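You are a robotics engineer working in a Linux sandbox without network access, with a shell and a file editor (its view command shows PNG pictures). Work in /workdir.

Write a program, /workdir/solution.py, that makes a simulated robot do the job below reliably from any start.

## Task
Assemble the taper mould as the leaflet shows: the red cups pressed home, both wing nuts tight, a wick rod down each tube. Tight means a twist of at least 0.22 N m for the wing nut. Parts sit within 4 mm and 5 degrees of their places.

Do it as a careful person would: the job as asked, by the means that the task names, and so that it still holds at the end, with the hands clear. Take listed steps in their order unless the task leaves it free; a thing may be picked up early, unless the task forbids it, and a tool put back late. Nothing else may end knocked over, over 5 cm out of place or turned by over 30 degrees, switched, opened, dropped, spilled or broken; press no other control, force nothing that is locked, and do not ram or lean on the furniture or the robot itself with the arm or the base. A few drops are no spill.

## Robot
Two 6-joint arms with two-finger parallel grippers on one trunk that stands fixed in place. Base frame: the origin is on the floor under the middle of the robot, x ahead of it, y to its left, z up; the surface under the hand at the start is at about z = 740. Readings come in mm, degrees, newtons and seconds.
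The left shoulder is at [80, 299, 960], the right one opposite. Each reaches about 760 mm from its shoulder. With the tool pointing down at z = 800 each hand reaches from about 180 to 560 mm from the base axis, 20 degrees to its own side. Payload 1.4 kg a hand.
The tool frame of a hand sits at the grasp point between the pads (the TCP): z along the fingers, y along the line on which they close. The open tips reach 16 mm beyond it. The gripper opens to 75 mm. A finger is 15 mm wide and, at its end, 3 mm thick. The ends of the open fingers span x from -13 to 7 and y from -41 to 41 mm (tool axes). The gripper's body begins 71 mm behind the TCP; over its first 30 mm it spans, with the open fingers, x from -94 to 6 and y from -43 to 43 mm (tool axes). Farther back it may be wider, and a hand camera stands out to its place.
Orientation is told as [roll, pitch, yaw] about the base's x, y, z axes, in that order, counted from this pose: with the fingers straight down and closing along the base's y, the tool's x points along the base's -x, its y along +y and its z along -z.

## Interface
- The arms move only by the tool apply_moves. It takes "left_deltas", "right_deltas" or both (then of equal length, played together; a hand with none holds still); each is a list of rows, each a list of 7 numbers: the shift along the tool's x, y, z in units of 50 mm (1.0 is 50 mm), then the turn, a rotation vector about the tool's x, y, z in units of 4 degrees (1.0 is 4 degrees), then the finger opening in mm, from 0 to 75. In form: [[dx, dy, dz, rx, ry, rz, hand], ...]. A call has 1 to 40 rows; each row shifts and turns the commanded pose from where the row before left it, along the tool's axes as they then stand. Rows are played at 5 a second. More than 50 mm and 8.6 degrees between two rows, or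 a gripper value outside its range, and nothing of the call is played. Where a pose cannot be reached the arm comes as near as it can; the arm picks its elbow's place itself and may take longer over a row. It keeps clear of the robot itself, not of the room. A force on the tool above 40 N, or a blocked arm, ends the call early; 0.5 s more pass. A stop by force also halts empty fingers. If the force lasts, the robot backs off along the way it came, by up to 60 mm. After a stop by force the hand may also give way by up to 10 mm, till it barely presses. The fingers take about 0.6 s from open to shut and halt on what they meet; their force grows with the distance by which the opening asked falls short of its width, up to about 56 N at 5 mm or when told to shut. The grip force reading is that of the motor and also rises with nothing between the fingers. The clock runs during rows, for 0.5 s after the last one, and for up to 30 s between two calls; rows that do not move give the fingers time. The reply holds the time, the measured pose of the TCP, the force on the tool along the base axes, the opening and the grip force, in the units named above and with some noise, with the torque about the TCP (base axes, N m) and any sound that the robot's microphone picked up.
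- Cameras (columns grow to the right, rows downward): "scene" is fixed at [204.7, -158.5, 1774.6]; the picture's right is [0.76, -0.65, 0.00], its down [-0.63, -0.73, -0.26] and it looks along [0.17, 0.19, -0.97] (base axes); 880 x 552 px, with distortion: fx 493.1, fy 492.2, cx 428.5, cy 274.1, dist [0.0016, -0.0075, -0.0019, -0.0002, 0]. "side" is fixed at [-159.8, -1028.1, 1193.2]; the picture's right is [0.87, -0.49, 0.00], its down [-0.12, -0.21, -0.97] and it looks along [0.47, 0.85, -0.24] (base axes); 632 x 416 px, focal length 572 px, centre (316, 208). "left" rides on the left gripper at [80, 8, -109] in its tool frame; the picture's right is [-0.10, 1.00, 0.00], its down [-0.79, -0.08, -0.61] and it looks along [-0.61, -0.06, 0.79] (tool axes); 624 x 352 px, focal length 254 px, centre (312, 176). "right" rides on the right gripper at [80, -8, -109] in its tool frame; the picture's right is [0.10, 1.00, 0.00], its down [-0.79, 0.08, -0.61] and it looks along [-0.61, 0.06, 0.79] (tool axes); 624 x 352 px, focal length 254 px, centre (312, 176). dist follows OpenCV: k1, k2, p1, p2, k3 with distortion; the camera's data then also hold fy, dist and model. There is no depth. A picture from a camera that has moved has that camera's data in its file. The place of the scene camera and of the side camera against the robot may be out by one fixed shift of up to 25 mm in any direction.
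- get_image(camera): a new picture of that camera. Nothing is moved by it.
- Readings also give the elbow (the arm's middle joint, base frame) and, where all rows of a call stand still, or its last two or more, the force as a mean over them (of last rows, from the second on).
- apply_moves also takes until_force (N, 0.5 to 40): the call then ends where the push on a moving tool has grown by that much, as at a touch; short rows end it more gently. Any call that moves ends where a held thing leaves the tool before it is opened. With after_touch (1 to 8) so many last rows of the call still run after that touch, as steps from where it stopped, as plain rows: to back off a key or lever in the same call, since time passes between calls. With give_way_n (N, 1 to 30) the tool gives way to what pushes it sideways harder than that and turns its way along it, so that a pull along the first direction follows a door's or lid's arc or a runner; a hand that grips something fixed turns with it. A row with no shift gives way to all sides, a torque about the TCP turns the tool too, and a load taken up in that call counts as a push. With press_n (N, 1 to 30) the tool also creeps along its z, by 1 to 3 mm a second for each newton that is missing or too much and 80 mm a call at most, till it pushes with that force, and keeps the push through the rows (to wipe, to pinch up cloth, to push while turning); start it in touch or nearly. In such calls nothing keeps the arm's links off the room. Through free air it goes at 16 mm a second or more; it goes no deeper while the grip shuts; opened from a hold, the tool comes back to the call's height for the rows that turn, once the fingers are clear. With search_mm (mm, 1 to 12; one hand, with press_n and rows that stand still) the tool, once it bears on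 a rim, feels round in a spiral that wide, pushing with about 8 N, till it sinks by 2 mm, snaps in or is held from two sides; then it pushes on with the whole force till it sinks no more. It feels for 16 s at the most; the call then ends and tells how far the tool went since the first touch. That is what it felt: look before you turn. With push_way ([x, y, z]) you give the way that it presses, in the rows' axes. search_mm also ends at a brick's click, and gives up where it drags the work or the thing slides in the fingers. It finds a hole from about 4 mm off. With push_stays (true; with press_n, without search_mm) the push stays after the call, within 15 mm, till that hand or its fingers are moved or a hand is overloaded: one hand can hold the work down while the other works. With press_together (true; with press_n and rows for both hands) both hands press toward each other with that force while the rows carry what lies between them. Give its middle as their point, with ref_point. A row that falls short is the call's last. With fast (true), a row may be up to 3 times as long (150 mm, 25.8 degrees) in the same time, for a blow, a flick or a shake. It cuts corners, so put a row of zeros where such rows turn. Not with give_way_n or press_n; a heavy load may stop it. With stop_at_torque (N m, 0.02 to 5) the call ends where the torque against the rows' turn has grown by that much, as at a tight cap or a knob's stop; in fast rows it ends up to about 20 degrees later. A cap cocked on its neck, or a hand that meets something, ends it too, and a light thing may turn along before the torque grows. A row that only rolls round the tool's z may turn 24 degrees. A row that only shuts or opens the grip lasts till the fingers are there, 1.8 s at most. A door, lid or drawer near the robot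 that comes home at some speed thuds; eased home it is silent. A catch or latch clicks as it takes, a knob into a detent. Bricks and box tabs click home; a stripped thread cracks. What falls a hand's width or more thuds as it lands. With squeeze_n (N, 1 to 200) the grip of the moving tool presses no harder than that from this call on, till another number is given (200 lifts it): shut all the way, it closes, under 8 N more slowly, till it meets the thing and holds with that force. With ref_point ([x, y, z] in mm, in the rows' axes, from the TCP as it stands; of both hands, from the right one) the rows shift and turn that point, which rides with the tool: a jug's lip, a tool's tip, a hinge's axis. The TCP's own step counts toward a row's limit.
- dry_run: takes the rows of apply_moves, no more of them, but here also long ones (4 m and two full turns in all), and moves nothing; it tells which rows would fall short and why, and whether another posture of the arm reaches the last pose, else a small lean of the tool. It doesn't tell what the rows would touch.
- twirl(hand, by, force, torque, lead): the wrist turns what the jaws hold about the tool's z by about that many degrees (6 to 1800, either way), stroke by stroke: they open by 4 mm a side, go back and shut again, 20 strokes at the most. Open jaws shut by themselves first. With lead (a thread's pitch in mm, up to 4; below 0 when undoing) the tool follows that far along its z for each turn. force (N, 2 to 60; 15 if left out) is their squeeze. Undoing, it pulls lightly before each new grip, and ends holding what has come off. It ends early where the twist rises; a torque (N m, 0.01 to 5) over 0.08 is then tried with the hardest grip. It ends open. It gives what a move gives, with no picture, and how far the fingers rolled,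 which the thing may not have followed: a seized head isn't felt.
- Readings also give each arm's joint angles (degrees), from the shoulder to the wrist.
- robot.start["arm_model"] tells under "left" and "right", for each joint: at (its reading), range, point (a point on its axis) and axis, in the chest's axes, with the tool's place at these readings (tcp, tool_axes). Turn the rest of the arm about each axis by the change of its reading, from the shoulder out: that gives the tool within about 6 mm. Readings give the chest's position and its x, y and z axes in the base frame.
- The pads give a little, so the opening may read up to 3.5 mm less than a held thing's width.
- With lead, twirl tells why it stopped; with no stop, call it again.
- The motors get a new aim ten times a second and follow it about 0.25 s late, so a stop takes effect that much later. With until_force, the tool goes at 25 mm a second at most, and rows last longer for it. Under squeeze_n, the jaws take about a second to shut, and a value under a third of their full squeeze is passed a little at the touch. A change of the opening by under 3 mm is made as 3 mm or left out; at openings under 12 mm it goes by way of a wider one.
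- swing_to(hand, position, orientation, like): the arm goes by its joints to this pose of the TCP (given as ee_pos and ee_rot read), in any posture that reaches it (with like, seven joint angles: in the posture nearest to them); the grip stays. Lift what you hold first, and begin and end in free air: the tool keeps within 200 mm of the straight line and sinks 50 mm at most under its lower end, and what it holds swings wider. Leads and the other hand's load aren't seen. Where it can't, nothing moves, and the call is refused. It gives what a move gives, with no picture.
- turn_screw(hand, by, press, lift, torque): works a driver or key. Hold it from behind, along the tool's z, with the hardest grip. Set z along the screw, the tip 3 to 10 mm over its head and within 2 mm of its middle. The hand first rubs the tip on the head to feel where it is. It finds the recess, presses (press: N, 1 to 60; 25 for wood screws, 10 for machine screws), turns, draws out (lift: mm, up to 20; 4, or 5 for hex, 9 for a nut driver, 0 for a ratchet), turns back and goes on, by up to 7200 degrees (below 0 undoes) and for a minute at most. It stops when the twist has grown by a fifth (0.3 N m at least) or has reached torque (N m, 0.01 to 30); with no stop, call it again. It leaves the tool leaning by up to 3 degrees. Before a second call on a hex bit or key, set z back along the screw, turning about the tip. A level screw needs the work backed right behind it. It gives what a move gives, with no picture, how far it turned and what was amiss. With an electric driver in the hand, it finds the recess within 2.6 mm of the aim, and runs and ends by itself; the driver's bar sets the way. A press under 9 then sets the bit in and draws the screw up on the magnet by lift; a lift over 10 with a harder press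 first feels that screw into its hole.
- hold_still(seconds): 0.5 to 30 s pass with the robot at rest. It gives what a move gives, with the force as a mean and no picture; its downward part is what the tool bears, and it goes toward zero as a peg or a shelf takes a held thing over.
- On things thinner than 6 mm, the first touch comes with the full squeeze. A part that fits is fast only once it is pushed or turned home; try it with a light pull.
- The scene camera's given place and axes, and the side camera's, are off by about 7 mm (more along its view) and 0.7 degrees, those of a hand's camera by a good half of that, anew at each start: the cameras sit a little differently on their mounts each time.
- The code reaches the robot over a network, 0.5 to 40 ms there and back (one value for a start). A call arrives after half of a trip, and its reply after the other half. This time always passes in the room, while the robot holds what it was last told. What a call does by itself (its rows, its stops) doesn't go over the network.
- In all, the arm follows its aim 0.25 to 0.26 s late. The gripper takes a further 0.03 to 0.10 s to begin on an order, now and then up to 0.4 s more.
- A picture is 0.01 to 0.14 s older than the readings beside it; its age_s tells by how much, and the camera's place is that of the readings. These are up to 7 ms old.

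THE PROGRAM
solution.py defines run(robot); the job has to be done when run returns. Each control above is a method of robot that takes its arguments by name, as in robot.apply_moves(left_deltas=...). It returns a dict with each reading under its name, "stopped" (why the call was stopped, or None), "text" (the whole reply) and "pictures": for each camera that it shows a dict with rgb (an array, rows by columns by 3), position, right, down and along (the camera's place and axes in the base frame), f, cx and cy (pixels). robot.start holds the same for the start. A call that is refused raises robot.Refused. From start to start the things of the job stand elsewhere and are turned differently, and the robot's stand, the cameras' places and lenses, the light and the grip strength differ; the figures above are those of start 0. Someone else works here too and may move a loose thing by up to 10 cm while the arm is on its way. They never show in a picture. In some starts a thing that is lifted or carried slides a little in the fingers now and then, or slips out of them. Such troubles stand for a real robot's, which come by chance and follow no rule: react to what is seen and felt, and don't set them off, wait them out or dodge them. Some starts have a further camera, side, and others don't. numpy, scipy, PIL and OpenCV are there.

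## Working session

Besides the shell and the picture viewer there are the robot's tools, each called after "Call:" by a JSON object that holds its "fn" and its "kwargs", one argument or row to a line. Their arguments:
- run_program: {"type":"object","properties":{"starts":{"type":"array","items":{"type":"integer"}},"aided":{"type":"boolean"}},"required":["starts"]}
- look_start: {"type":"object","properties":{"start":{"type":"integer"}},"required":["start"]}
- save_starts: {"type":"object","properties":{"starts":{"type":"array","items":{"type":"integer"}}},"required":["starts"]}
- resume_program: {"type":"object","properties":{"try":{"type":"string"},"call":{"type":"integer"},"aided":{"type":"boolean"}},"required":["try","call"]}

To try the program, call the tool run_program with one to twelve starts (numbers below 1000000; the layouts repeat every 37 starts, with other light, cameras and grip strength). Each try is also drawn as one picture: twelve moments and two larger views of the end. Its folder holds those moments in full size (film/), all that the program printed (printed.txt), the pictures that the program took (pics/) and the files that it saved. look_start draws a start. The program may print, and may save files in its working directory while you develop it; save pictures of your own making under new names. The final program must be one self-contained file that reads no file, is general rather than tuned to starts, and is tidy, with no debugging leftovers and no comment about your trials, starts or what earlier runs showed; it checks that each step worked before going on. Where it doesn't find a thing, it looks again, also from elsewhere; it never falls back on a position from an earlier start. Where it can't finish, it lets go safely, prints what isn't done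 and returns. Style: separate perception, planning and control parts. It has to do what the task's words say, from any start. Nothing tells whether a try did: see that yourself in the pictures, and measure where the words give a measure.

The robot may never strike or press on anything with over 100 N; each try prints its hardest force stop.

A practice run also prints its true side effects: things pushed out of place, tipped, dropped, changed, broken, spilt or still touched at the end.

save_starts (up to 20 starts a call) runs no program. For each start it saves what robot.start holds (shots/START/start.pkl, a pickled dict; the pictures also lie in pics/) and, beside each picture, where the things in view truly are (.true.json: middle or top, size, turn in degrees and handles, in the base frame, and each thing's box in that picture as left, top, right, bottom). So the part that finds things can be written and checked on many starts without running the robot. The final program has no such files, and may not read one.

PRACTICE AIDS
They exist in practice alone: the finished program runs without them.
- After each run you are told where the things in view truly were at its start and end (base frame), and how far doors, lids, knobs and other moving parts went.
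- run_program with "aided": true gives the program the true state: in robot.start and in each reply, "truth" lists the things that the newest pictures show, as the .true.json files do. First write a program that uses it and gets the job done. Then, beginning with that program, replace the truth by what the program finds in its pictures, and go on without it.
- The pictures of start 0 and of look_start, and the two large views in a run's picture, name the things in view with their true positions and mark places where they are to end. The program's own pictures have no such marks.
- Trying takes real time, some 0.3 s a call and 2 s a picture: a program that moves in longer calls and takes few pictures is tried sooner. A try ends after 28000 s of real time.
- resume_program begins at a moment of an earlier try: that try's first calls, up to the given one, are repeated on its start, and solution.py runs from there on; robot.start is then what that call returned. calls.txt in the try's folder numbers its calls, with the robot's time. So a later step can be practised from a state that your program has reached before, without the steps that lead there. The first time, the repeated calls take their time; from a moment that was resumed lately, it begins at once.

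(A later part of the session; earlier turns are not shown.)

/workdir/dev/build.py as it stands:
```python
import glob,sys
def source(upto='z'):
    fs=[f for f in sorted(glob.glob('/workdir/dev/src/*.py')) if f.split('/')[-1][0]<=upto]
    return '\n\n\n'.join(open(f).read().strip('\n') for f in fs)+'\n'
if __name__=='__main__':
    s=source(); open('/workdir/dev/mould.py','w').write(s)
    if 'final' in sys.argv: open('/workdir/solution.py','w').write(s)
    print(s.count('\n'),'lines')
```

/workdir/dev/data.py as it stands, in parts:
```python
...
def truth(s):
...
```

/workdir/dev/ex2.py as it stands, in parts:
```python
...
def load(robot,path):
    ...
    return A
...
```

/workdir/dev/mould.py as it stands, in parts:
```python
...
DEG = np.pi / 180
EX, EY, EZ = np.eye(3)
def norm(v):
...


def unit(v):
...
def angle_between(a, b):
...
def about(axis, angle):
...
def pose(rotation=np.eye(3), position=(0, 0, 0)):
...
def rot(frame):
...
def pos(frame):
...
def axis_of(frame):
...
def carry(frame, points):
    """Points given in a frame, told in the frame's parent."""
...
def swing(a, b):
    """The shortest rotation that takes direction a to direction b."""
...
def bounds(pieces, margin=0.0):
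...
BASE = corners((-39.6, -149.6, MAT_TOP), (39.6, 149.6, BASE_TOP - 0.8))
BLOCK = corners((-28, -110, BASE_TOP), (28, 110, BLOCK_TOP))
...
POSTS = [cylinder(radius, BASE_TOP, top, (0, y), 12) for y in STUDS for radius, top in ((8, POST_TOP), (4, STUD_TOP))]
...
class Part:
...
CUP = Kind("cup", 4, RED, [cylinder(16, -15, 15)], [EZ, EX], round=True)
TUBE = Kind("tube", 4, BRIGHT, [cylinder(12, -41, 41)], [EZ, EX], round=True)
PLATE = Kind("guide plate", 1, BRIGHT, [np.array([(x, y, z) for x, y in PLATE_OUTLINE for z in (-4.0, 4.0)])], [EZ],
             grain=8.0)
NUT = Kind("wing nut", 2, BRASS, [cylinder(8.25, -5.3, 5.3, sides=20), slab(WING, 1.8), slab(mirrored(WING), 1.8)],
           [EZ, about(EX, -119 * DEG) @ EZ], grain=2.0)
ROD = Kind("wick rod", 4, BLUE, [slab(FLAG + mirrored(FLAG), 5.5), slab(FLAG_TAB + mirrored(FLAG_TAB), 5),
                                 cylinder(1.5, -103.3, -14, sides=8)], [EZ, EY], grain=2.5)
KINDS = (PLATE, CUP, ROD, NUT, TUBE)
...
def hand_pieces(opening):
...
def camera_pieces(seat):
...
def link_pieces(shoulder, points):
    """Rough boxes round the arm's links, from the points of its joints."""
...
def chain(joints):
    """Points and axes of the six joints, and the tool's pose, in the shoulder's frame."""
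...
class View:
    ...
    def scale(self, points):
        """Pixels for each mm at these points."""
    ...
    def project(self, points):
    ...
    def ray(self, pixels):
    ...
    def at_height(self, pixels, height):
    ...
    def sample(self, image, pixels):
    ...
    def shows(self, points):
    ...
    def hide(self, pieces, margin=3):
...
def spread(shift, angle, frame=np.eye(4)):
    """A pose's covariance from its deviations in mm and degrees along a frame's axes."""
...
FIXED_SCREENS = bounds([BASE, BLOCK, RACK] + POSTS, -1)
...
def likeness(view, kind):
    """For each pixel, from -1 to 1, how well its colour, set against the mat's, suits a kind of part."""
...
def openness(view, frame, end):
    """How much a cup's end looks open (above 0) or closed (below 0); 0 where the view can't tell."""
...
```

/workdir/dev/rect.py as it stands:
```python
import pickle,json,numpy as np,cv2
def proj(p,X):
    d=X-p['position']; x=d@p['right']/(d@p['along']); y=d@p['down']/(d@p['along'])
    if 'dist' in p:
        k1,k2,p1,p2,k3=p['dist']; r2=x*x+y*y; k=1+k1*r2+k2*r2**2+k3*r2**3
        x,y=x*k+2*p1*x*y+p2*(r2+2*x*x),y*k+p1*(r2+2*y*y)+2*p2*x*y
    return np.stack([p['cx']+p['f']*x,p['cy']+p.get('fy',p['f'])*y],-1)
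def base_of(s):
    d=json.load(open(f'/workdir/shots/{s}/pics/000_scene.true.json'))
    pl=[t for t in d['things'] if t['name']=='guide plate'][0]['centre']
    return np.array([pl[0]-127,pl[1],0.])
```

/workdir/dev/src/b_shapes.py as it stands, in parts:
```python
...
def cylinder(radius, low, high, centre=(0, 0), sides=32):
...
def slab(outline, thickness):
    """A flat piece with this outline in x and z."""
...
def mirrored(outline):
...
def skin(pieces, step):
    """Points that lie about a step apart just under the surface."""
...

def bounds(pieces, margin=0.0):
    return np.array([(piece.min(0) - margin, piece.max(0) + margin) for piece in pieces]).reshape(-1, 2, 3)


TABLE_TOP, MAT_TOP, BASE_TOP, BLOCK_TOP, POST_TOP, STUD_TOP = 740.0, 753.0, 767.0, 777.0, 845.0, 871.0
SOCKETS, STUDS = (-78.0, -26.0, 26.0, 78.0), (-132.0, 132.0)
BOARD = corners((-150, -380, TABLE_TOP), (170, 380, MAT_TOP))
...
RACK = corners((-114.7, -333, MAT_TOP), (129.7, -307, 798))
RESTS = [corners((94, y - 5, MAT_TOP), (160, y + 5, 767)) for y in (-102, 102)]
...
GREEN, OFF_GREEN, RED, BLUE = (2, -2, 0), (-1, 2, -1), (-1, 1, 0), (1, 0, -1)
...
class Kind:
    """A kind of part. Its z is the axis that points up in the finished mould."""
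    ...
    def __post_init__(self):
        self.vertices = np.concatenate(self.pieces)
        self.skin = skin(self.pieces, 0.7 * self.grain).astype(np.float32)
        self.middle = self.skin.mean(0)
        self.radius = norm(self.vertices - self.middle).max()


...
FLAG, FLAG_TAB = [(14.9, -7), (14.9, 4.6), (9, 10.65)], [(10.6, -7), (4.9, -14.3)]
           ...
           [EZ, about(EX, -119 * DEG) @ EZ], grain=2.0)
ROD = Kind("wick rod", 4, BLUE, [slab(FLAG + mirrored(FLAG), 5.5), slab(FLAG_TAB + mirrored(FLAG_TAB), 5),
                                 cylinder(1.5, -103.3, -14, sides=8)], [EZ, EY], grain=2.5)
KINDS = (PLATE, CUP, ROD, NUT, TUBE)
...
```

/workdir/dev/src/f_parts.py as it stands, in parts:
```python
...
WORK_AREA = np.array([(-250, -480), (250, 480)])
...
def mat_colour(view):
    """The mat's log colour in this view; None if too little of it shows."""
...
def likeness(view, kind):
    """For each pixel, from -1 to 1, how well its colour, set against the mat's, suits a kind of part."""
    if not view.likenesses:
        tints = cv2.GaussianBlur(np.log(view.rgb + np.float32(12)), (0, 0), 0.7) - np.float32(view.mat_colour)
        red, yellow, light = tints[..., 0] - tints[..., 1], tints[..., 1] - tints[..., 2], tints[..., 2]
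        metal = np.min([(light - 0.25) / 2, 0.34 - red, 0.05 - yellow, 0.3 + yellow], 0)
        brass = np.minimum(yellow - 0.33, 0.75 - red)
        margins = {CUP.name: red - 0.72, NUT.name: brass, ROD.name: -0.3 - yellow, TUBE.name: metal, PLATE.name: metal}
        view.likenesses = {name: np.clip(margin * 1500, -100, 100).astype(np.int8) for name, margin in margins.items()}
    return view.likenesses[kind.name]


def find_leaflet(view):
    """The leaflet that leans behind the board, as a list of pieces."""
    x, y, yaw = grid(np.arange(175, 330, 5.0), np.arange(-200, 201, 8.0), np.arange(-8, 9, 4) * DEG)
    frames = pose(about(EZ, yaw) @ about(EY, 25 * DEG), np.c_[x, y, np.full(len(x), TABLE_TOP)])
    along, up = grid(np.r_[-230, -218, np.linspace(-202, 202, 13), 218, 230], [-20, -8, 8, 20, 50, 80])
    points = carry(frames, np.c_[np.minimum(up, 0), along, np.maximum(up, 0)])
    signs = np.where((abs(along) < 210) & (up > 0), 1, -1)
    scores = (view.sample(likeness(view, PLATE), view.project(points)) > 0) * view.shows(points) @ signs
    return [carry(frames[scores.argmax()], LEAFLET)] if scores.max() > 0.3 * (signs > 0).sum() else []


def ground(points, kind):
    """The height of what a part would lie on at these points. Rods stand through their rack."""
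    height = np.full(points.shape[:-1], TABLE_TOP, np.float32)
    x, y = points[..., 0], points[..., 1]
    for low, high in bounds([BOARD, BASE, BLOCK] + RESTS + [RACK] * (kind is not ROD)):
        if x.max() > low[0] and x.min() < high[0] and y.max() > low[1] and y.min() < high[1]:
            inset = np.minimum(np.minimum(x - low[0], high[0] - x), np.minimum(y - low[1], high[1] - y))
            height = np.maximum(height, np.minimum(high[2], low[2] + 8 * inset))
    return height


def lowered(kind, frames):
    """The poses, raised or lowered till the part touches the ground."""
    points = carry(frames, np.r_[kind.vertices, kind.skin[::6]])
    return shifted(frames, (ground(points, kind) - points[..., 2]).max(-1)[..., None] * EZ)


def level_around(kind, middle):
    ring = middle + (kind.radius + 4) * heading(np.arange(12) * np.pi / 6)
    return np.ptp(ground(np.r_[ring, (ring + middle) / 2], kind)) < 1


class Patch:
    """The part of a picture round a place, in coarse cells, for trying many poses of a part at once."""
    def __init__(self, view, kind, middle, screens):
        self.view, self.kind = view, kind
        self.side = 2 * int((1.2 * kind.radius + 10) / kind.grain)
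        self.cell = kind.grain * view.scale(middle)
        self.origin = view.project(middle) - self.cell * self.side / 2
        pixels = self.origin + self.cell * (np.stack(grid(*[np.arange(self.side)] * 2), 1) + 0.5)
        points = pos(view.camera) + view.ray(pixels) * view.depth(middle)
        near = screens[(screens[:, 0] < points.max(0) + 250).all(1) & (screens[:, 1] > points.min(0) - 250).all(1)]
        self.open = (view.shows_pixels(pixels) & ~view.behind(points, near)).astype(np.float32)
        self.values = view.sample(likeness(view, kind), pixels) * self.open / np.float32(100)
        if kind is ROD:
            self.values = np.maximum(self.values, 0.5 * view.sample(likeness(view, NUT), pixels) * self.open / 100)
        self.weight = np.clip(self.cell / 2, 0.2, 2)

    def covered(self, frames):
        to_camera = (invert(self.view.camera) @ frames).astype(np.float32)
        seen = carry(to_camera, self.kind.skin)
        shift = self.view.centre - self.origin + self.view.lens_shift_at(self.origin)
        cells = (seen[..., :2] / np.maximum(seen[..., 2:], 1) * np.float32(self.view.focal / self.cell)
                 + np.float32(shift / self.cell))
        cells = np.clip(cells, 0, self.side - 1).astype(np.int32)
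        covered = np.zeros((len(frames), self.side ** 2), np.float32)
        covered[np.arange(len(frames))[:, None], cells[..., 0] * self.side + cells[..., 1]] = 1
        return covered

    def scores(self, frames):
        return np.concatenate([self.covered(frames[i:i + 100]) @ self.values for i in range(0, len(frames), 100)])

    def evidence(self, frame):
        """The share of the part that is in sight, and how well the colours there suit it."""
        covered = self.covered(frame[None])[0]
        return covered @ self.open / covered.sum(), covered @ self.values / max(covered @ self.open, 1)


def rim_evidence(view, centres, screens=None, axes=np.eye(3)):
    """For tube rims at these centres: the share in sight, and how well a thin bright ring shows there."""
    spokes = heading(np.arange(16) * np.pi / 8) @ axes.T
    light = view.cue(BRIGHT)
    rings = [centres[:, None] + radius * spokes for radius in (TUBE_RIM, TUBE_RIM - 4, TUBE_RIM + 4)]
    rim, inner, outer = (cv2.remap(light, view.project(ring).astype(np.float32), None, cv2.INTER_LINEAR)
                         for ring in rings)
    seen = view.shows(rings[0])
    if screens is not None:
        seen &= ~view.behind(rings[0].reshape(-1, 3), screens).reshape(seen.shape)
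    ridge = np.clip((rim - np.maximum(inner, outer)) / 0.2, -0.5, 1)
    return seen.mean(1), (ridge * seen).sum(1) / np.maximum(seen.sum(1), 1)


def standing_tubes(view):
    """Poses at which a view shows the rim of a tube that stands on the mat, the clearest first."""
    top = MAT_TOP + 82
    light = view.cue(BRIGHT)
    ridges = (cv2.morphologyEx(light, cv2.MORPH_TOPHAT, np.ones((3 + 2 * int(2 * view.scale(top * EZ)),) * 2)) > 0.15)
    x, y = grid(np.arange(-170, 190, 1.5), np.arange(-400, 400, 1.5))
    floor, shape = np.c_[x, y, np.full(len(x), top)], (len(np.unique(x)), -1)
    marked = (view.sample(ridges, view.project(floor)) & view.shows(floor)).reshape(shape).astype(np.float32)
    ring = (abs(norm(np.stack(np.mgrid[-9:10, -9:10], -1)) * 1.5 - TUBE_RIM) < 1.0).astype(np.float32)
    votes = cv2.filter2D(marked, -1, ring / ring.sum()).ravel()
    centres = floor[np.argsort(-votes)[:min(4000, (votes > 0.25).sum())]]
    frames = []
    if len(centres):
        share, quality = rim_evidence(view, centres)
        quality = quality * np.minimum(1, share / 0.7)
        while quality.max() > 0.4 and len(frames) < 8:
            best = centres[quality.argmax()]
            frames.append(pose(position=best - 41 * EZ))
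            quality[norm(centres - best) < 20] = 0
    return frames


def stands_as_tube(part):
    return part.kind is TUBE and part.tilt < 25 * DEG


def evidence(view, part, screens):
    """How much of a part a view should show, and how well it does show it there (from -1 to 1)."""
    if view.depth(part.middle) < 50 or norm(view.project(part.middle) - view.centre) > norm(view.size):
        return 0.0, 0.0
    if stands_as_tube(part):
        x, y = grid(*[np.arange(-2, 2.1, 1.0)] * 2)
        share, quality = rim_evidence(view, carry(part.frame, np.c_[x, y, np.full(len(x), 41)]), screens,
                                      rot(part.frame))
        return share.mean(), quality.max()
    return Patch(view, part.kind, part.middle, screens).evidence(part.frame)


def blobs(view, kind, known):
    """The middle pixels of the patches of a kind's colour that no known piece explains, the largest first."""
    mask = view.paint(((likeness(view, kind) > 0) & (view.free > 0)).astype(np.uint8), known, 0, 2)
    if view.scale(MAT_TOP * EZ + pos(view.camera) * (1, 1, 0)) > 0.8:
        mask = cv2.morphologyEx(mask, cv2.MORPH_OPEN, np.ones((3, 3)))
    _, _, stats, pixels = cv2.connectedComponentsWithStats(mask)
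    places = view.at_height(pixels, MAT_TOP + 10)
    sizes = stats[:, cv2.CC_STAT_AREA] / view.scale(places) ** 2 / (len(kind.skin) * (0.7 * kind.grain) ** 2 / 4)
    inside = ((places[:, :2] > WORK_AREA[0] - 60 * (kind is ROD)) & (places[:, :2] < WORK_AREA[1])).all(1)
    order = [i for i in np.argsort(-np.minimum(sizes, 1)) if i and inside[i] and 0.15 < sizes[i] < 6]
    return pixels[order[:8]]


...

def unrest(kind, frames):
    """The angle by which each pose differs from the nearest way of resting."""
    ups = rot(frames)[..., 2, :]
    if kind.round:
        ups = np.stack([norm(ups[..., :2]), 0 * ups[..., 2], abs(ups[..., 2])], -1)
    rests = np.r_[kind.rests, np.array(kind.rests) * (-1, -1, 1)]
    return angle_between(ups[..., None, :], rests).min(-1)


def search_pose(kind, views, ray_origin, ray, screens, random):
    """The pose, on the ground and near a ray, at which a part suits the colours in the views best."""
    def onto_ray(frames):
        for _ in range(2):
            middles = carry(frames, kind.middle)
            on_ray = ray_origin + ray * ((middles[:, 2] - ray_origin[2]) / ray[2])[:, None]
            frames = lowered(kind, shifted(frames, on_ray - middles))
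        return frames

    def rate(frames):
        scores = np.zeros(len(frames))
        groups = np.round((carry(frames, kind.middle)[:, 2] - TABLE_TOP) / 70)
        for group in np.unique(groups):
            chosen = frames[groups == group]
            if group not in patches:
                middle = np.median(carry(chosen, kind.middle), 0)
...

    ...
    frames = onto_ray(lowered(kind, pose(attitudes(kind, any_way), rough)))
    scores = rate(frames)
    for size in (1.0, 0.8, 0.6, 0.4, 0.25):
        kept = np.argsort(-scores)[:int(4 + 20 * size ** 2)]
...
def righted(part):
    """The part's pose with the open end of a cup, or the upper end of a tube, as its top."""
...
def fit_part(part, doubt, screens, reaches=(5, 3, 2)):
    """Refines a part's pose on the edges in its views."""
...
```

```bash
cd /workdir; cat > dev/src/g_workspace.py <<'E'
# ======================================================================================================
# Perception: what is known of the table
# ======================================================================================================


class Workspace:
    """The parts that lie about or sit in the mould, kept up to date from every picture."""

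    def __init__(self, random):
        self.random = random
        self.parts, self.leaflet, self.views, self.mat_colours = [], None, [], {}

    def loose(self, kind):
        return [part for part in self.parts if part.kind is kind and part.place is None]

    def mounted(self, kind):
        return {part.place: part for part in self.parts if part.kind is kind and part.place is not None}

    def pieces(self, but=None):
        return [piece for part in self.parts if part is not but for piece in part.pieces]

    def screens(self, but=None):
        return np.r_[FIXED_SCREENS, bounds(self.pieces(but), -1)]

    def prepare(self, view, camera):
        """Readies a view for judging colours. Tells whether that worked."""
        colour = mat_colour(view)
        view.mat_colour = self.mat_colours[camera] = self.mat_colours.get(camera) if colour is None else colour
        if view.mat_colour is not None and self.leaflet is None:
            self.leaflet = find_leaflet(view)
        view.hide(self.leaflet or [], 4)
        return view.mat_colour is not None

    def take_in(self, view):
        """Drops the parts that a new view belies, and adds those that it shows besides."""
        self.views = self.views[-15:] + [view]
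        for part in [part for part in self.parts if part.place is None]:
            share, quality = evidence(view, part, self.screens(part))
            closest = all(view.scale(part.middle) > 1.2 * other.scale(part.middle) for other in part.views)
            if share > 0.6 and quality < (0.4 if closest else 0.1 if stands_as_tube(part) else -0.3):
                self.parts.remove(part)
            elif share > 0.5 and quality > 0.3:
                self._add_view(part, view)
        for frame in standing_tubes(view):
            self._consider(Part(TUBE, frame), view)
        for kind in KINDS:
            if kind is not PLATE or not any(part.kind is PLATE for part in self.parts):
                self._seek(kind, view)

    def _seek(self, kind, view):
        tried = []
        for _ in range(10):
            known = self.pieces() + POSTS + [BASE, BLOCK] * (kind in (TUBE, PLATE))
            fresh = [pixel for pixel in blobs(view, kind, known) if all(norm(pixel - old) > 3 for old in tried)]
            if not fresh:
                return
            tried.append(fresh[0])
            frame = search_pose(kind, [view], pos(view.camera), view.ray(fresh[0]), self.screens(), self.random)
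            if kind is not TUBE or abs(axis_of(frame)[2]) < 0.5:
                self._consider(Part(kind, frame), view)

    def _consider(self, part, view):
        share, quality = evidence(view, part, self.screens())
        taken = any(norm(other.middle - part.middle) < 20 for other in self.parts)
        if share > 0.35 and quality > 0.35 and not taken:
            for other in self.views:
                share, quality = evidence(other, part, self.screens())
                if other is view or (share > 0.5 and quality > 0.2):
                    self._add_view(part, other)
            part.frame = righted(part)
            self.parts.append(part)

    @staticmethod
    def _add_view(part, view):
        """Keeps the three views that tell most: close ones, and those from other sides."""
        left, part.views = part.views + [view], []
        while left and len(part.views) < 3:
            def worth(candidate):
                apart = [angle_between(pos(candidate.camera) - part.middle, pos(kept.camera) - part.middle)
                         for kept in part.views]
                return candidate.scale(part.middle) * (0.4 + min(apart + [0.6]))
            part.views.append(left.pop(int(np.argmax([worth(candidate) for candidate in left]))))

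    def sharpen(self, part):
        """Finds a loose part's pose as well as its views allow."""
        kind, screens = part.kind, self.screens(part)
        if not stands_as_tube(part):
            eye = pos(part.views[0].camera)
            part.frame = search_pose(kind, part.views, eye, part.middle - eye, screens, self.random)
        resting = kind is not NUT and unrest(kind, part.frame) < 9 * DEG
        if resting:
            up = axis_of(part.frame) if abs(axis_of(part.frame)[2]) > 0.7 else None
            part.frame = lowered(kind, levelled(kind, part.frame))
        part.frame = righted(part)
        doubt = spread((3, 3, 0.3), (0.2, 0.2, 8)) if resting else spread((2, 2, 1.5), 8)
        fit = fit_part(part, doubt, screens)
        part.frame = fit.frame
        return fit
E
python3 - <<'E'
p='/workdir/dev/src/g_workspace.py'; s=open(p).read()
s=s.replace("            up = axis_of(part.frame) if abs(axis_of(part.frame)[2]) > 0.7 else None\n","")
open(p,'w').write(s)
p='/workdir/dev/src/f_parts.py'; s=open(p).read()
a=s.index('def unrest'); b=s.index('def search_pose')
s=s[:a]+'''def nearest_rest(kind, frames):
    """For each pose, the direction that would point up if the part settled, in the board's frame."""
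    ups = rot(frames)[..., 2, :]
    rests = np.r_[kind.rests, np.array(kind.rests) * (-1, -1, 1 if kind is NUT else -1)] + 0 * ups[..., None, :]
    if kind.round:
        rests[..., 1, :] = unit(ups * (1, 1, 0) + 1e-6 * EX)
    nearest = np.take_along_axis(rests, (rests * ups[..., None, :]).sum(-1).argmax(-1)[..., None, None], -2)
    return (rot(frames) @ np.swapaxes(nearest, -1, -2))[..., 0]


def unrest(kind, frames):
    return angle_between(nearest_rest(kind, frames), EZ)


def levelled(kind, frame):
    middle, rotation = carry(frame, kind.middle), swing(nearest_rest(kind, frame), EZ) @ rot(frame)
    return pose(rotation, middle - rotation @ kind.middle)


'''+s[b:]
open(p,'w').write(s)
E
python3 dev/build.py
cat > dev/t14.py <<'E'
import sys,time; sys.path.insert(0,'/workdir/dev')
from data import *
np.set_printoptions(precision=1,suppress=True,linewidth=200)
NAME={'cup':CUP,'tube':TUBE,'nut':NUT,'rod':ROD,'plate':PLATE}
def kind_of(t): return next((k for n,k in NAME.items() if n in t['name']),None)
def centre(p):
    V=p.kind.vertices; return carry(p.frame,(V.min(0)+V.max(0))/2)
def compare(W,T,views=None,tol=12):
    left=list(W.parts); out=[]; errs=[]
    for t in T:
        k=kind_of(t)
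        if not k: continue
        c=[p for p in left if p.kind is k and norm(centre(p)-t['c'])<tol]
        if c:
            p=c[0]; left.remove(p); errs.append((k.name,centre(p)-t['c'],p.tilt/DEG,t['tilt'],p))
        elif views is None or any(v.shows(t['c']+(41*EZ if k is TUBE and t['tilt']<5 else 45*EZ if k is ROD else 0)) for v in views): out.append(f"miss {k.name}{t['c'].astype(int)}/{t['tilt']}")
    out+=[f"false {p.kind.name}{centre(p).astype(int)}/{p.tilt/DEG:.0f} q{evidence(p.views[0],p,W.screens(p))[1]:.2f}" for p in left]
    return out,errs
def prep(v):
    v.mat_colour,v.likenesses=None,{}
    for sh,q in zip(getattr(v,'arms',[]),getattr(v,'q',[])):
        pts,_,tool=chain(q); v.hide(link_pieces(sh,pts)+[carry(sh@tool,p) for p in hand_pieces(75)+camera_pieces(pose(position=(80,0,-109)))],4)
    return v
if __name__=='__main__':
    SV=pickle.load(open('/workdir/tmp/sv.pkl','rb')); E=[]
    for s,v in SV:
        t0=time.time(); W=Workspace(np.random.default_rng(0)); W.prepare(prep(v),'scene'); W.take_in(v)
        out,errs=compare(W,truth(s),[v]); E+=errs
        print(s,f'{time.time()-t0:.1f}s',W.leaflet[0][[0,2]].mean(0)[:2] if W.leaflet else None,*out)
    for k in KINDS:
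        e=np.array([x[1] for x in E if x[0]==k.name]); print(k.name,len(e),e.mean(0),e.std(0),abs(e).max(0),'tilt bad',sum(abs(x[2]-x[3])>25 for x in E if x[0]==k.name))
E
python3 dev/t14.py
```

```text
1287 lines
0 1.4s [228.2 -64.1] miss wick rod[ -26 -321  810]/1
1 1.1s [223.2 104.1] miss wick rod[ -96 -320  810]/1 miss wick rod[ -26 -321  810]/1 miss wick rod[  44 -320  810]/1 miss cup[-141  -42  768]/0 false tube[-152  -25  794]/0 q0.50
2 1.0s [ 213.2 -120.1] miss tube[-191  114  752]/90 miss wick rod[ -96 -320  810]/1 miss wick rod[ -26 -321  810]/1 miss tube[-13 264 794]/0 miss wick rod[  44 -320  810]/1 miss wick rod[ 116 -320  810]/1 miss cup[-134  198  768]/0 miss cup[-101   44  768]/0 miss cup[  9 216 768]/0
3 1.4s [228.2  -0.1] miss tube[-205   55  752]/90 miss wick rod[ -26 -320  810]/1
4 1.3s [233.2  40. ]
5 1.2s [228.2 104.3] miss tube[-181  409  752]/90 miss wick rod[ -96 -320  810]/1 miss tube[214 395 752]/90 miss cup[-77 -86 768]/0
6 1.3s [203.2 -16.1]
7 1.3s [ 223.2 -120.3]
8 1.3s [228.2 -47.7] miss wick rod[ -96 -319  810]/1
9 1.0s [213.2 -63.7] miss wick rod[ -96 -320  810]/1 miss wick rod[ -26 -321  810]/1 miss wick rod[  44 -320  810]/1 miss wick rod[ 116 -321  810]/1
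10 1.0s [218.2 -63.7] miss wick rod[ -96 -319  810]/1 miss wick rod[ -26 -320  810]/1 miss wick rod[  44 -320  810]/1 miss wick rod[ 116 -320  810]/1 miss cup[-89 -93 768]/0
11 1.1s [233.2  39.7] miss tube[-71 423 752]/90 miss wick rod[ -96 -319  810]/1 miss wick rod[ -26 -320  810]/1 miss tube[-171  431  752]/90 miss wick rod[  44 -320  810]/1 miss wick rod[ 116 -320  810]/1 miss cup[-143  136  768]/0 false tube[-122  131  794]/0 q0.46
12 1.2s [218.2   0. ] miss cup[-134  157  768]/0 false tube[-141  141  794]/0 q0.44
13 1.0s [228.2  79.7] miss wick rod[ -96 -320  810]/1 miss wick rod[ -26 -321  810]/1 miss tube[-192  173  752]/90 miss wick rod[  44 -320  810]/1 miss wick rod[ 116 -321  810]/1 miss cup[-77 339 768]/0 miss wing nut[ -68 -387  750]/80 false tube[-65 321 794]/0 q0.42 false tube[-114 -329  794]/0 q0.41 false wing nut[ -66 -379  767]/160 q0.89
14 1.2s [203.2   8. ] miss tube[-192   33  752]/90 miss wick rod[ -96 -320  810]/1 miss wick rod[  44 -320  810]/1
15 1.1s [228.2 -48. ] miss tube[-108  431  752]/90 miss wick rod[ -96 -320  810]/1 miss tube[ 73 427 752]/90 miss wick rod[ -26 -321  810]/1 miss wick rod[  44 -320  810]/1 miss wick rod[ 116 -320  810]/1 miss cup[-88 102 768]/0
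16 1.3s [228.2  -8.1] miss wick rod[ -96 -320  810]/1 miss tube[-118  429  752]/90
17 1.3s [223.2 -16.1] miss cup[-63 186 768]/0 false tube[-83 180 794]/0 q0.42
18 1.0s [213.2  96.1] miss wick rod[ -96 -320  810]/1 miss wick rod[ -26 -321  810]/1 miss wick rod[  44 -320  810]/1 miss wick rod[ 116 -321  810]/1 miss cup[-80   8 768]/0
19 0.9s [233.2 -80.1] miss tube[136 433 752]/90 miss cup[-143  214  768]/0 false tube[-153  188  794]/0 q0.45
20 1.4s [198.2 -48. ] miss wick rod[ -96 -320  810]/1 miss tube[-115  434  752]/90 miss wing nut[  94 -386  757]/154 false wing nut[  89 -378  772]/97 q0.82
21 1.6s [193.2  40. ] miss wick rod[ -26 -321  810]/1 miss wick rod[  44 -320  810]/1 false tube[135 -87 777]/90 q0.65 false tube[ 122 -110  778]/90 q0.66
22 1.4s [213.2 -64. ] miss tube[-191  150  752]/90 miss cup[-117  -42  768]/0 false tube[-137  -52  794]/0 q0.41
23 1.3s [ 193.2 -128. ] miss tube[-192  335  752]/90
24 1.3s [203.2   8. ] miss tube[-192  417  752]/90
25 1.3s [228.2 -71.9] miss wick rod[ -26 -321  810]/1 miss tube[-191  185  752]/90 miss wick rod[  44 -320  810]/1 miss cup[-94  87 768]/0 false tube[118 103 778]/90 q0.60 false tube[133  82 778]/90 q0.66
26 1.3s [238.2  47.7] miss tube[-192   22  752]/90 miss wick rod[ -96 -320  810]/1 miss cup[-72 102 768]/0
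27 1.2s [238.2 -16.3] miss wick rod[ -96 -320  810]/1 miss tube[-194  315  752]/90
28 1.2s [238.2  40.3] miss wick rod[ -96 -319  810]/1 miss wick rod[ -26 -320  810]/1 miss tube[112 422 752]/90 miss wick rod[  44 -320  810]/1 miss wick rod[ 116 -320  810]/1 miss cup[-91 -26 768]/0 miss cup[-114   59  768]/0 false tube[-78 -17 794]/0 q0.50
29 1.3s [233.2  40. ] miss tube[-191  177  752]/90 miss wick rod[ -96 -320  810]/1 miss wick rod[ -26 -321  810]/1 miss wick rod[  44 -320  810]/1 miss wick rod[ 116 -321  810]/1 miss wing nut[   7 -387  752]/58 false wing nut[  15 -385  763]/56 q0.45
30 1.0s [228.2  31.7] miss tube[-195   80  752]/90 miss cup[-72 118 768]/0 false tube[-80  95 794]/0 q0.43 false tube[128 315 794]/0 q0.40
31 1.6s [233.2 -63.9] miss cup[-143  -14  768]/0 miss cup[-98  50 768]/0 false tube[-156  -26  794]/0 q0.54 false tube[-113   35  794]/0 q0.44 false tube[130 111 777]/90 q0.83
32 1.2s [ 208.2 -104.1] miss wick rod[ -26 -321  810]/1 miss wick rod[  44 -320  810]/1 miss wick rod[ 116 -321  810]/1 miss cup[-126   61  768]/0 false tube[-104   66  794]/0 q0.49
33 1.7s [223.2   7.9] miss wick rod[ -96 -320  810]/1 miss wick rod[ -26 -321  810]/1 miss tube[219 254 752]/90 miss wick rod[  44 -320  810]/1 miss wick rod[ 116 -321  810]/1 miss wing nut[  26 -386  750]/77 false wick rod[ 171 -348  754]/90 q0.72 false wick rod[ 170 -366  755]/90 q0.32 false wick rod[  89 -362  755]/90 q0.57 false wick rod[ -71 -339  755]/90 q0.58 false wing nut[  17 -383  760]/92 q0.68
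34 1.1s [208.2 -23.7] miss wick rod[ -96 -320  810]/1 miss wick rod[ 116 -321  810]/1
35 1.3s [ 228.2 -104.3] miss cup[-108 -103  768]/0 false tube[-116  -86  794]/0 q0.50
36 1.1s [233.2  56.3] miss wick rod[ -96 -320  810]/1 miss wick rod[ -26 -321  810]/1 miss wick rod[  44 -320  810]/1 miss wick rod[ 116 -320  810]/1 miss cup[-74 188 768]/0 miss wing nut[ -52 -387  751]/76 false wick rod[ -33 -336  809]/0 q0.39
guide plate 34 [ 0.6 -0.6 -2. ] [1.  1.4 0. ] [2.6 6.7 2. ] tilt bad 0
cup 110 [0.3 0.3 1.5] [1.2 1.2 1.9] [3.3 5.3 6.8] tilt bad 63
wick rod 78 [ 0.5  0.4 -0. ] [0.5 0.9 0. ] [1.6 2.6 0. ] tilt bad 0
wing nut 64 [-0.3  0.5  0.9] [1.1 1.2 2.1] [6.  4.7 8.8] tilt bad 5
tube 109 [ 0.2 -0.4  0. ] [0.5 0.5 0. ] [1.5 2.  0. ] tilt bad 0
```

```bash
cd /workdir; cat > dev/t15.py <<'E'
from t14 import *
SV=pickle.load(open('/workdir/tmp/sv.pkl','rb')); ims=[]
for s in map(int,sys.argv[1:]):
    v=SV[s][1]; W=Workspace(np.random.default_rng(0)); W.prepare(prep(v),'scene')
    x,y=np.meshgrid(np.arange(260,-261,-1.5),np.arange(480,-481,-1.5),indexing='ij'); px=v.project(np.stack([x,y,0*x+760],-1))
    a=v.sample(v.rgb,px); m=np.zeros_like(a)
    for k,c in((CUP,(255,0,0)),(NUT,(255,200,0)),(ROD,(0,80,255)),(TUBE,(255,255,255))): m[v.sample(likeness(v,k),px)>0]=c
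    m[v.sample(v.free,px)==0]//=3; m[(v.sample(v.free,px)==0)]+=np.uint8(40)
    ims.append(np.hstack([a,m]))
cv2.imwrite('/workdir/tmp/a.png',np.vstack(ims)[...,::-1])
E
cd dev; python3 t15.py 2 11 33
```

```text
(no output)
```

View /workdir/tmp/a.png

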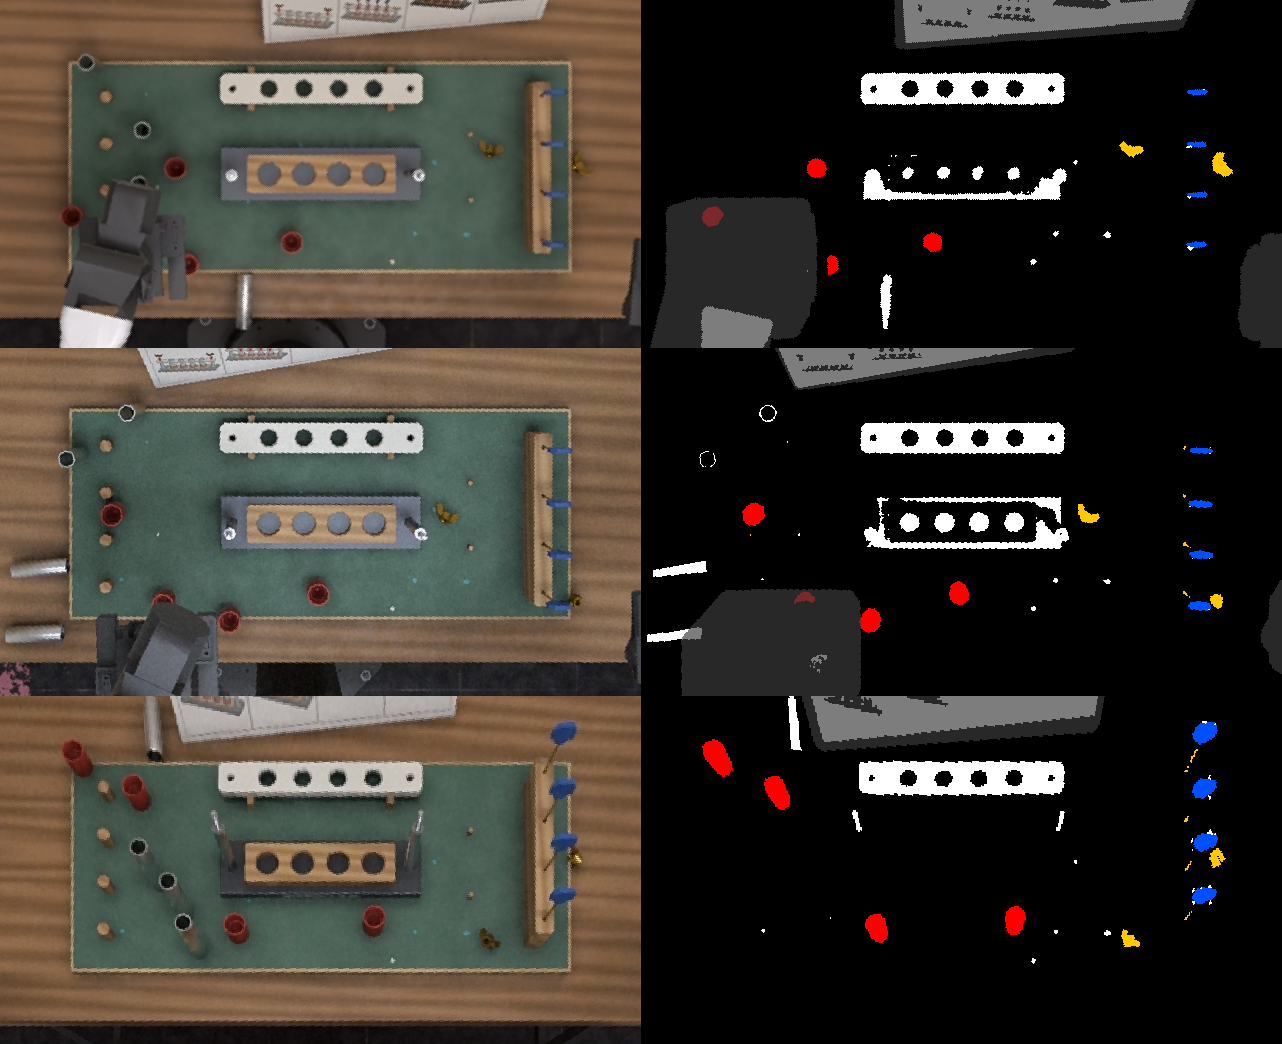

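```bash
cd /workdir; python3 - <<'E'
def sub(p,*pairs):
    s=open(p).read()
    for a,b in zip(pairs[::2],pairs[1::2]):
        assert a in s,(p,a); s=s.replace(a,b,1)
    open(p,'w').write(s)
open('/workdir/dev/ed.py','w').write('''def sub(p,*pairs):
    p=p if '/' in p else '/workdir/dev/src/'+p
    s=open(p).read()
    for a,b in zip(pairs[::2],pairs[1::2]):
        assert s.count(a)>=1,(p,a); s=s.replace(a,b,1)
    open(p,'w').write(s)
def between(p,a,b,new):
    p=p if '/' in p else '/workdir/dev/src/'+p
    s=open(p).read(); i=s.index(a); j=len(s) if b is None else s.index(b,i+1); open(p,'w').write(s[:i]+new+s[j:])
''')
import sys; sys.path.insert(0,'dev')
from ed import *
sub('b_shapes.py','def bounds(','''def wireframe(pieces, step):
    """Points along the edges of the pieces, at most a step apart."""
    points = []
    for piece in pieces:
        hull = ConvexHull(piece)
        for face, (triangle, neighbours) in enumerate(zip(hull.simplices, hull.neighbors)):
            for corner, other in enumerate(neighbours):
                if other > face and norm(hull.equations[face] - hull.equations[other]) > 1e-6:
                    a, b = piece[np.delete(triangle, corner)]
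                    points.append(np.linspace(a, b, int(norm(b - a) / step) + 2))
    return np.unique(np.concatenate(points).round(2), axis=0)


def bounds(''',
'''        self.middle = self.skin.mean(0)
''','''        self.wires = wireframe(self.pieces, max(self.grain, 6)).astype(np.float32)
        self.middle = self.skin.mean(0)
''',
'''ROD = Kind("wick rod", 4, BLUE, [slab(FLAG + mirrored(FLAG), 5.5), slab(FLAG_TAB + mirrored(FLAG_TAB), 5),
                                 cylinder(1.5, -103.3, -14, sides=8)], [EZ, EY], grain=2.5)''',
'''ROD = Kind("wick rod", 4, BLUE, [slab(FLAG + mirrored(FLAG), 5.5), slab(FLAG_TAB + mirrored(FLAG_TAB), 5),
                                 cylinder(1.5, -103.3, -14, sides=8)], [EY], grain=2.5)''',
'SOCKETS, STUDS = (-78.0, -26.0, 26.0, 78.0), (-132.0, 132.0)','SOCKETS, STUDS, RACK_HOLES = (-78.0, -26.0, 26.0, 78.0), (-132.0, 132.0), (-96.0, -26.0, 44.0, 116.0)')
sub('f_parts.py','red - 0.72','red - 0.66','np.clip(margin * 1500, -100, 100)','np.clip(margin * 1500, -50, 100)',
'from -1 to 1, how well its colour','from -50 to 100, how well its colour',
'np.arange(-8, 9, 4)','np.arange(-16, 17, 4)','np.arange(175, 330, 5.0)','np.arange(175, 280, 5.0)',
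'np.r_[kind.vertices, kind.skin[::6]]','kind.wires',
'''        if kind is ROD:
            self.values = np.maximum(self.values, 0.5 * view.sample(likeness(view, NUT), pixels) * self.open / 100)
''','''        if kind is ROD:
            self.values = np.maximum(self.values, view.sample(likeness(view, NUT), pixels) * self.open / 300)
''',
'''    def covered(self, frames):''','''    def covered(self, frames, points):''','carry(to_camera, self.kind.skin)','carry(to_camera, points)',
'''        return np.concatenate([self.covered(frames[i:i + 100]) @ self.values for i in range(0, len(frames), 100)])
''','''        batches = np.array_split(frames, len(frames) // 100 + 1)
        return np.concatenate([self.covered(batch, self.kind.skin) @ self.values for batch in batches])
''',
'''        """The share of the part that is in sight, and how well the colours there suit it."""
        covered = self.covered(frame[None])[0]
        return covered @ self.open / covered.sum(), covered @ self.values / max(covered @ self.open, 1)
''','''        """The share of the part that is in sight, and the share of that which has the part's colour."""
        points = self.kind.skin
        covered = self.covered(frame[None], points[points[:, 2] > -15] if self.kind is ROD else points)[0]
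        filled = covered @ (self.values > 0.34) / max(covered @ self.open, 1)
        return covered @ self.open / covered.sum(), filled * (1.4 if self.kind is TUBE else 1)
''',
'''    ridge = np.clip((rim - np.maximum(inner, outer)) / 0.2, -0.5, 1)
    return seen.mean(1), (ridge * seen).sum(1) / np.maximum(seen.sum(1), 1)
''','''    ridge = np.clip((rim - np.maximum(inner, outer)) / 0.2, -0.5, 1)
    ridge[view.sample(likeness(view, CUP), view.project(rings[0])) > 0] = 0
    return seen.mean(1), 1.2 * (ridge * seen).sum(1) / np.maximum(seen.sum(1), 1)
''','quality.max() > 0.4 and','quality.max() > 0.5 and',
'''def stands_as_tube(part):
    return part.kind is TUBE and part.tilt < 25 * DEG
''','''def racked_rod(x, yaw=np.pi / 2):
    return pose(about(EZ, yaw), (x, RACK[:, 1].mean(), MAT_TOP - ROD.vertices[:, 2].min()))


def standing_rods(view):
    """The poses that suit a view best for rods in the holes of the rack."""
    frames = []
    for x in RACK_HOLES:
        turned = racked_rod(x, np.arange(0, 180, 10) * DEG)
        if view.shows(pos(turned[0])):
            frames.append(turned[Patch(view, ROD, pos(turned[0]), FIXED_SCREENS).scores(turned).argmax()])
    return frames


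def stands(part, kind):
    return part.kind is kind and part.tilt < 25 * DEG
''','if stands_as_tube(part):','if stands(part, TUBE):',' it there (from -1 to 1)."""',' it there (both from 0 to 1)."""',
'places[:, :2] > WORK_AREA[0] - 60 * (kind is ROD)','places[:, :2] > WORK_AREA[0]','0.15 < sizes[i] < 6','0.12 < sizes[i] < 6',
'''Rods stand through their rack."""''','''"""''',' on at these points. """',' on at these points."""','def ground(points, kind):','def ground(points):',' + RESTS + [RACK] * (kind is not ROD)):',' + RESTS):','[BOARD, BASE, BLOCK]','[BOARD, BASE, BLOCK, RACK]',
'ground(points, kind) -','ground(points) -','ground(np.r_[ring, (ring + middle) / 2], kind)','ground(np.r_[ring, (ring + middle) / 2])')
between('f_parts.py','    def rate(frames):','    rough =','''    def rate(frames):
        scores = sum(patch.weight * patch.scores(frames) for patch in patches)
        return scores - 0.08 * abs(scores) * np.minimum(unrest(kind, frames) / (12 * DEG), 1)

''')
sub('f_parts.py','''    scores = rate(frames)
    for size''','''    middle = np.median(carry(frames, kind.middle), 0)
    patches = [Patch(view, kind, middle, screens) for view in views]
    scores = rate(frames)
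    for size''')
sub('g_workspace.py','''quality < (0.4 if closest else 0.1 if stands_as_tube(part) else -0.3)''','quality < (0.5 if closest else 0.15)','share > 0.5 and quality > 0.3:','share > 0.5 and quality > 0.4:',
'''        for frame in standing_tubes(view):
            self._consider(Part(TUBE, frame), view)
''','''        for frame in standing_rods(view):
            self._consider(Part(ROD, frame), view)
''','''                self._seek(kind, view)

''','''                self._seek(kind, view)
        for frame in standing_tubes(view):
            self._consider(Part(TUBE, frame), view)

''','share > 0.35 and quality > 0.35','share > 0.35 and quality > 0.5','quality > 0.2)','quality > 0.4)','if not stands_as_tube(part):','if not (stands(part, TUBE) or stands(part, ROD)):')
E
python3 dev/build.py; python3 dev/t14.py | cut -c1-250 | grep -v '\]$'
```

```text
1315 lines
2 1.1s [ 213.2 -120.1] miss tube[-191  114  752]/90 miss tube[-13 264 794]/0 miss cup[-134  198  768]/0
5 1.1s [228.2 104.3] miss tube[-181  409  752]/90 miss cup[-77 -86 768]/0
13 1.1s [228.2  79.7] miss tube[-192  173  752]/90
16 1.1s [228.2  -8.1] miss tube[-118  429  752]/90
19 0.9s [233.2 -80.1] miss tube[136 433 752]/90
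20 1.1s [198.2 -48. ] miss tube[-115  434  752]/90
21 1.1s [193.2  40. ] false guide plate[127 -59 771]/0 q0.52
23 1.0s [ 193.2 -128. ] miss tube[-192  335  752]/90 false tube[-189  328  764]/90 q0.62
25 1.2s [228.2 -71.9] false tube[133  82 779]/90 q1.18 false tube[128 108 779]/90 q1.17
26 1.0s [238.2  47.7] miss cup[-72 102 768]/0
27 1.0s [238.2 -16.3] miss wick rod[ -96 -320  810]/1
28 1.1s [238.2  40.4] miss tube[112 422 752]/90
29 1.2s [233.2  40. ] miss wing nut[   7 -387  752]/58 false wing nut[  19 -383  762]/72 q0.52
31 1.1s [233.2 -63.9] false tube[128 107 778]/90 q1.29
33 1.0s [223.2   7.9] miss tube[219 254 752]/90 miss wing nut[  26 -386  750]/77 false wing nut[  16 -383  761]/91 q0.71 false tube[238 250 752]/90 q0.60
guide plate 34 [ 0.5 -0.2 -0.7] [1.  1.7 1.3] [2.7 3.6 4.3] tilt bad 0
cup 133 [0.5 0.4 0.4] [1.2 1.3 0.8] [3.1 5.1 4.6] tilt bad 59
wick rod 142 [ 0.   0.3 -0. ] [0.  0.5 0. ] [0. 1. 0.] tilt bad 0
wing nut 67 [-0.1  0.5  0.8] [1.2 1.  2.1] [6.4 4.3 9.1] tilt bad 3
tube 123 [ 0.1 -0.2  0. ] [1.2 0.8 0. ] [7.6 4.1 0.4] tilt bad 0
```

```bash
cd /workdir/dev; cat > /tmp/d.py <<'E'
from t14 import *
SV=pickle.load(open('/workdir/tmp/sv.pkl','rb'))
for s in (2,5,16,19,20,28,33,21,25,26):
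    v=SV[s][1]; W=Workspace(np.random.default_rng(0)); W.prepare(prep(v),'scene')
    for t in truth(s):
        k=kind_of(t)
        if (k is TUBE and t['tilt']>5) or (k is PLATE and s in(21,25)) or (k is CUP and s in(5,26) ):
            f=search_pose(k,[v],pos(v.camera),t['c']-pos(v.camera),FIXED_SCREENS,W.random); p=Part(k,f,[v])
            print(s,k.name,t['c'],pos(f),round(p.tilt/DEG),np.round(evidence(v,p,FIXED_SCREENS),2),'blobs',[v.at_height(b,760)[:2].astype(int).tolist() for b in blobs(v,k,POSTS+[BASE,BLOCK])][:4], round(openness(v,f,1),4),round(openness(v,f,-1),4))
E
PYTHONPATH=. python3 /tmp/d.py
```

```text
Traceback (most recent call last):
  File "/tmp/d.py", line 1, in <module>
    from t14 import *
  File "/workdir/dev/t14.py", line 2, in <module>
    from data import *
  File "/workdir/dev/data.py", line 4, in <module>
    from mould import *
  File "/workdir/dev/mould.py", line 10, in <module>
    import cv2
ModuleNotFoundError: No module named 'cv2'
```

```bash
cd /workdir/dev; echo $PYTHONPATH; cp /tmp/d.py d.py; python3 d.py
```

```text
2 tube [-191.  114.  752.] [-178.  113.  781.] 0 [ 1.  -0.5] blobs [[-188, 113]] -0.0137 0.0
5 tube [-181.  409.  752.] [-168.3  392.8  781. ] 0 [ 1.  -0.1] blobs [[211, 390], [-176, 405]] -0.021 0.0
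5 tube [214. 395. 752.] [212.7 394.  752. ] 90 [1.  0.7] blobs [[211, 390], [-176, 405]] 0.0 0.0
5 cup [-100.   68.  768.] [-101.5   68.6  769. ] 90 [1.  0.7] blobs [[-68, 321], [-103, 118], [-103, 70]] 0.0 0.0
5 cup [-77. -86. 768.] [-103.9  -96.2  768. ] 0 [0.1 0. ] blobs [[-68, 321], [-103, 118], [-103, 70]] 0.0 0.0
5 cup [-65. 317. 768.] [-67.3 315.9 768. ] 0 [1.  0.8] blobs [[-68, 321], [-103, 118], [-103, 70]] 0.0227 0.0
5 cup [-100.  116.  768.] [-101.2  116.1  769. ] 90 [1.  0.7] blobs [[-68, 321], [-103, 118], [-103, 70]] 0.0 0.0
16 tube [-118.  429.  752.] [-120.5  405.7  781. ] 0 [ 1.  -0.2] blobs [[-120, 424], [-132, 126]] -0.0151 0.0
19 tube [136. 433. 752.] [136.1 434.5 752. ] 90 [1.  0.5] blobs [[132, 426]] 0.0 -0.0114
20 tube [-115.  434.  752.] [-113.8  438.3  752. ] 90 [1.  0.5] blobs [[-116, 429]] -0.0071 0.0
28 tube [-191.  289.  752.] [-182.5  293.2  781. ] 0 [0. 0.] blobs [[110, 414], [-166, 288]] 0.0 0.0
28 tube [112. 422. 752.] [110.2 398.9 781. ] 0 [ 1.  -0.5] blobs [[110, 414], [-166, 288]] -0.0193 0.0
33 tube [219. 254. 752.] [233.4 248.8 752. ] 90 [0.9 0.6] blobs [[137, 3], [216, 251]] -0.0085 0.0
21 guide plate [127.   0. 771.] [126.7  -3.  771. ] 0 [0.4 0.8] blobs [[138, -63]] 0.0 0.0
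25 tube [-191.  185.  752.] [-190.6  184.   757.7] 90 [1.  0.7] blobs [[130, 94], [-188, 184], [-105, 194]] 0.0 0.0
25 guide plate [127.   0. 771.] [129.4  -1.8 771. ] 0 [0.4 0.8] blobs [[130, 94], [-188, 184]] 0.0 0.0
26 tube [-192.   22.  752.] [-193.4   20.7  752. ] 90 [1.  0.8] blobs [[-192, 21]] 0.0 0.0
26 cup [ 28. 189. 768.] [ 29.1 188.2 769. ] 90 [1.  0.8] blobs [[31, 191], [-13, 364], [-68, 94]] 0.0 0.0
26 cup [-22. 351. 768.] [-23.2 350.1 768. ] 0 [0.3 0.8] blobs [[31, 191], [-13, 364], [-68, 94]] 0.0227 0.0
26 cup [-72. 102. 768.] [-72.3 105.1 768. ] 0 [0.4 0.5] blobs [[31, 191], [-13, 364], [-68, 94]] 0.0149 0.0
26 cup [-98. 159. 768.] [-98. 159. 768.] 0 [0. 0.] blobs [[31, 191], [-13, 364], [-68, 94]] 0.0 0.0
```

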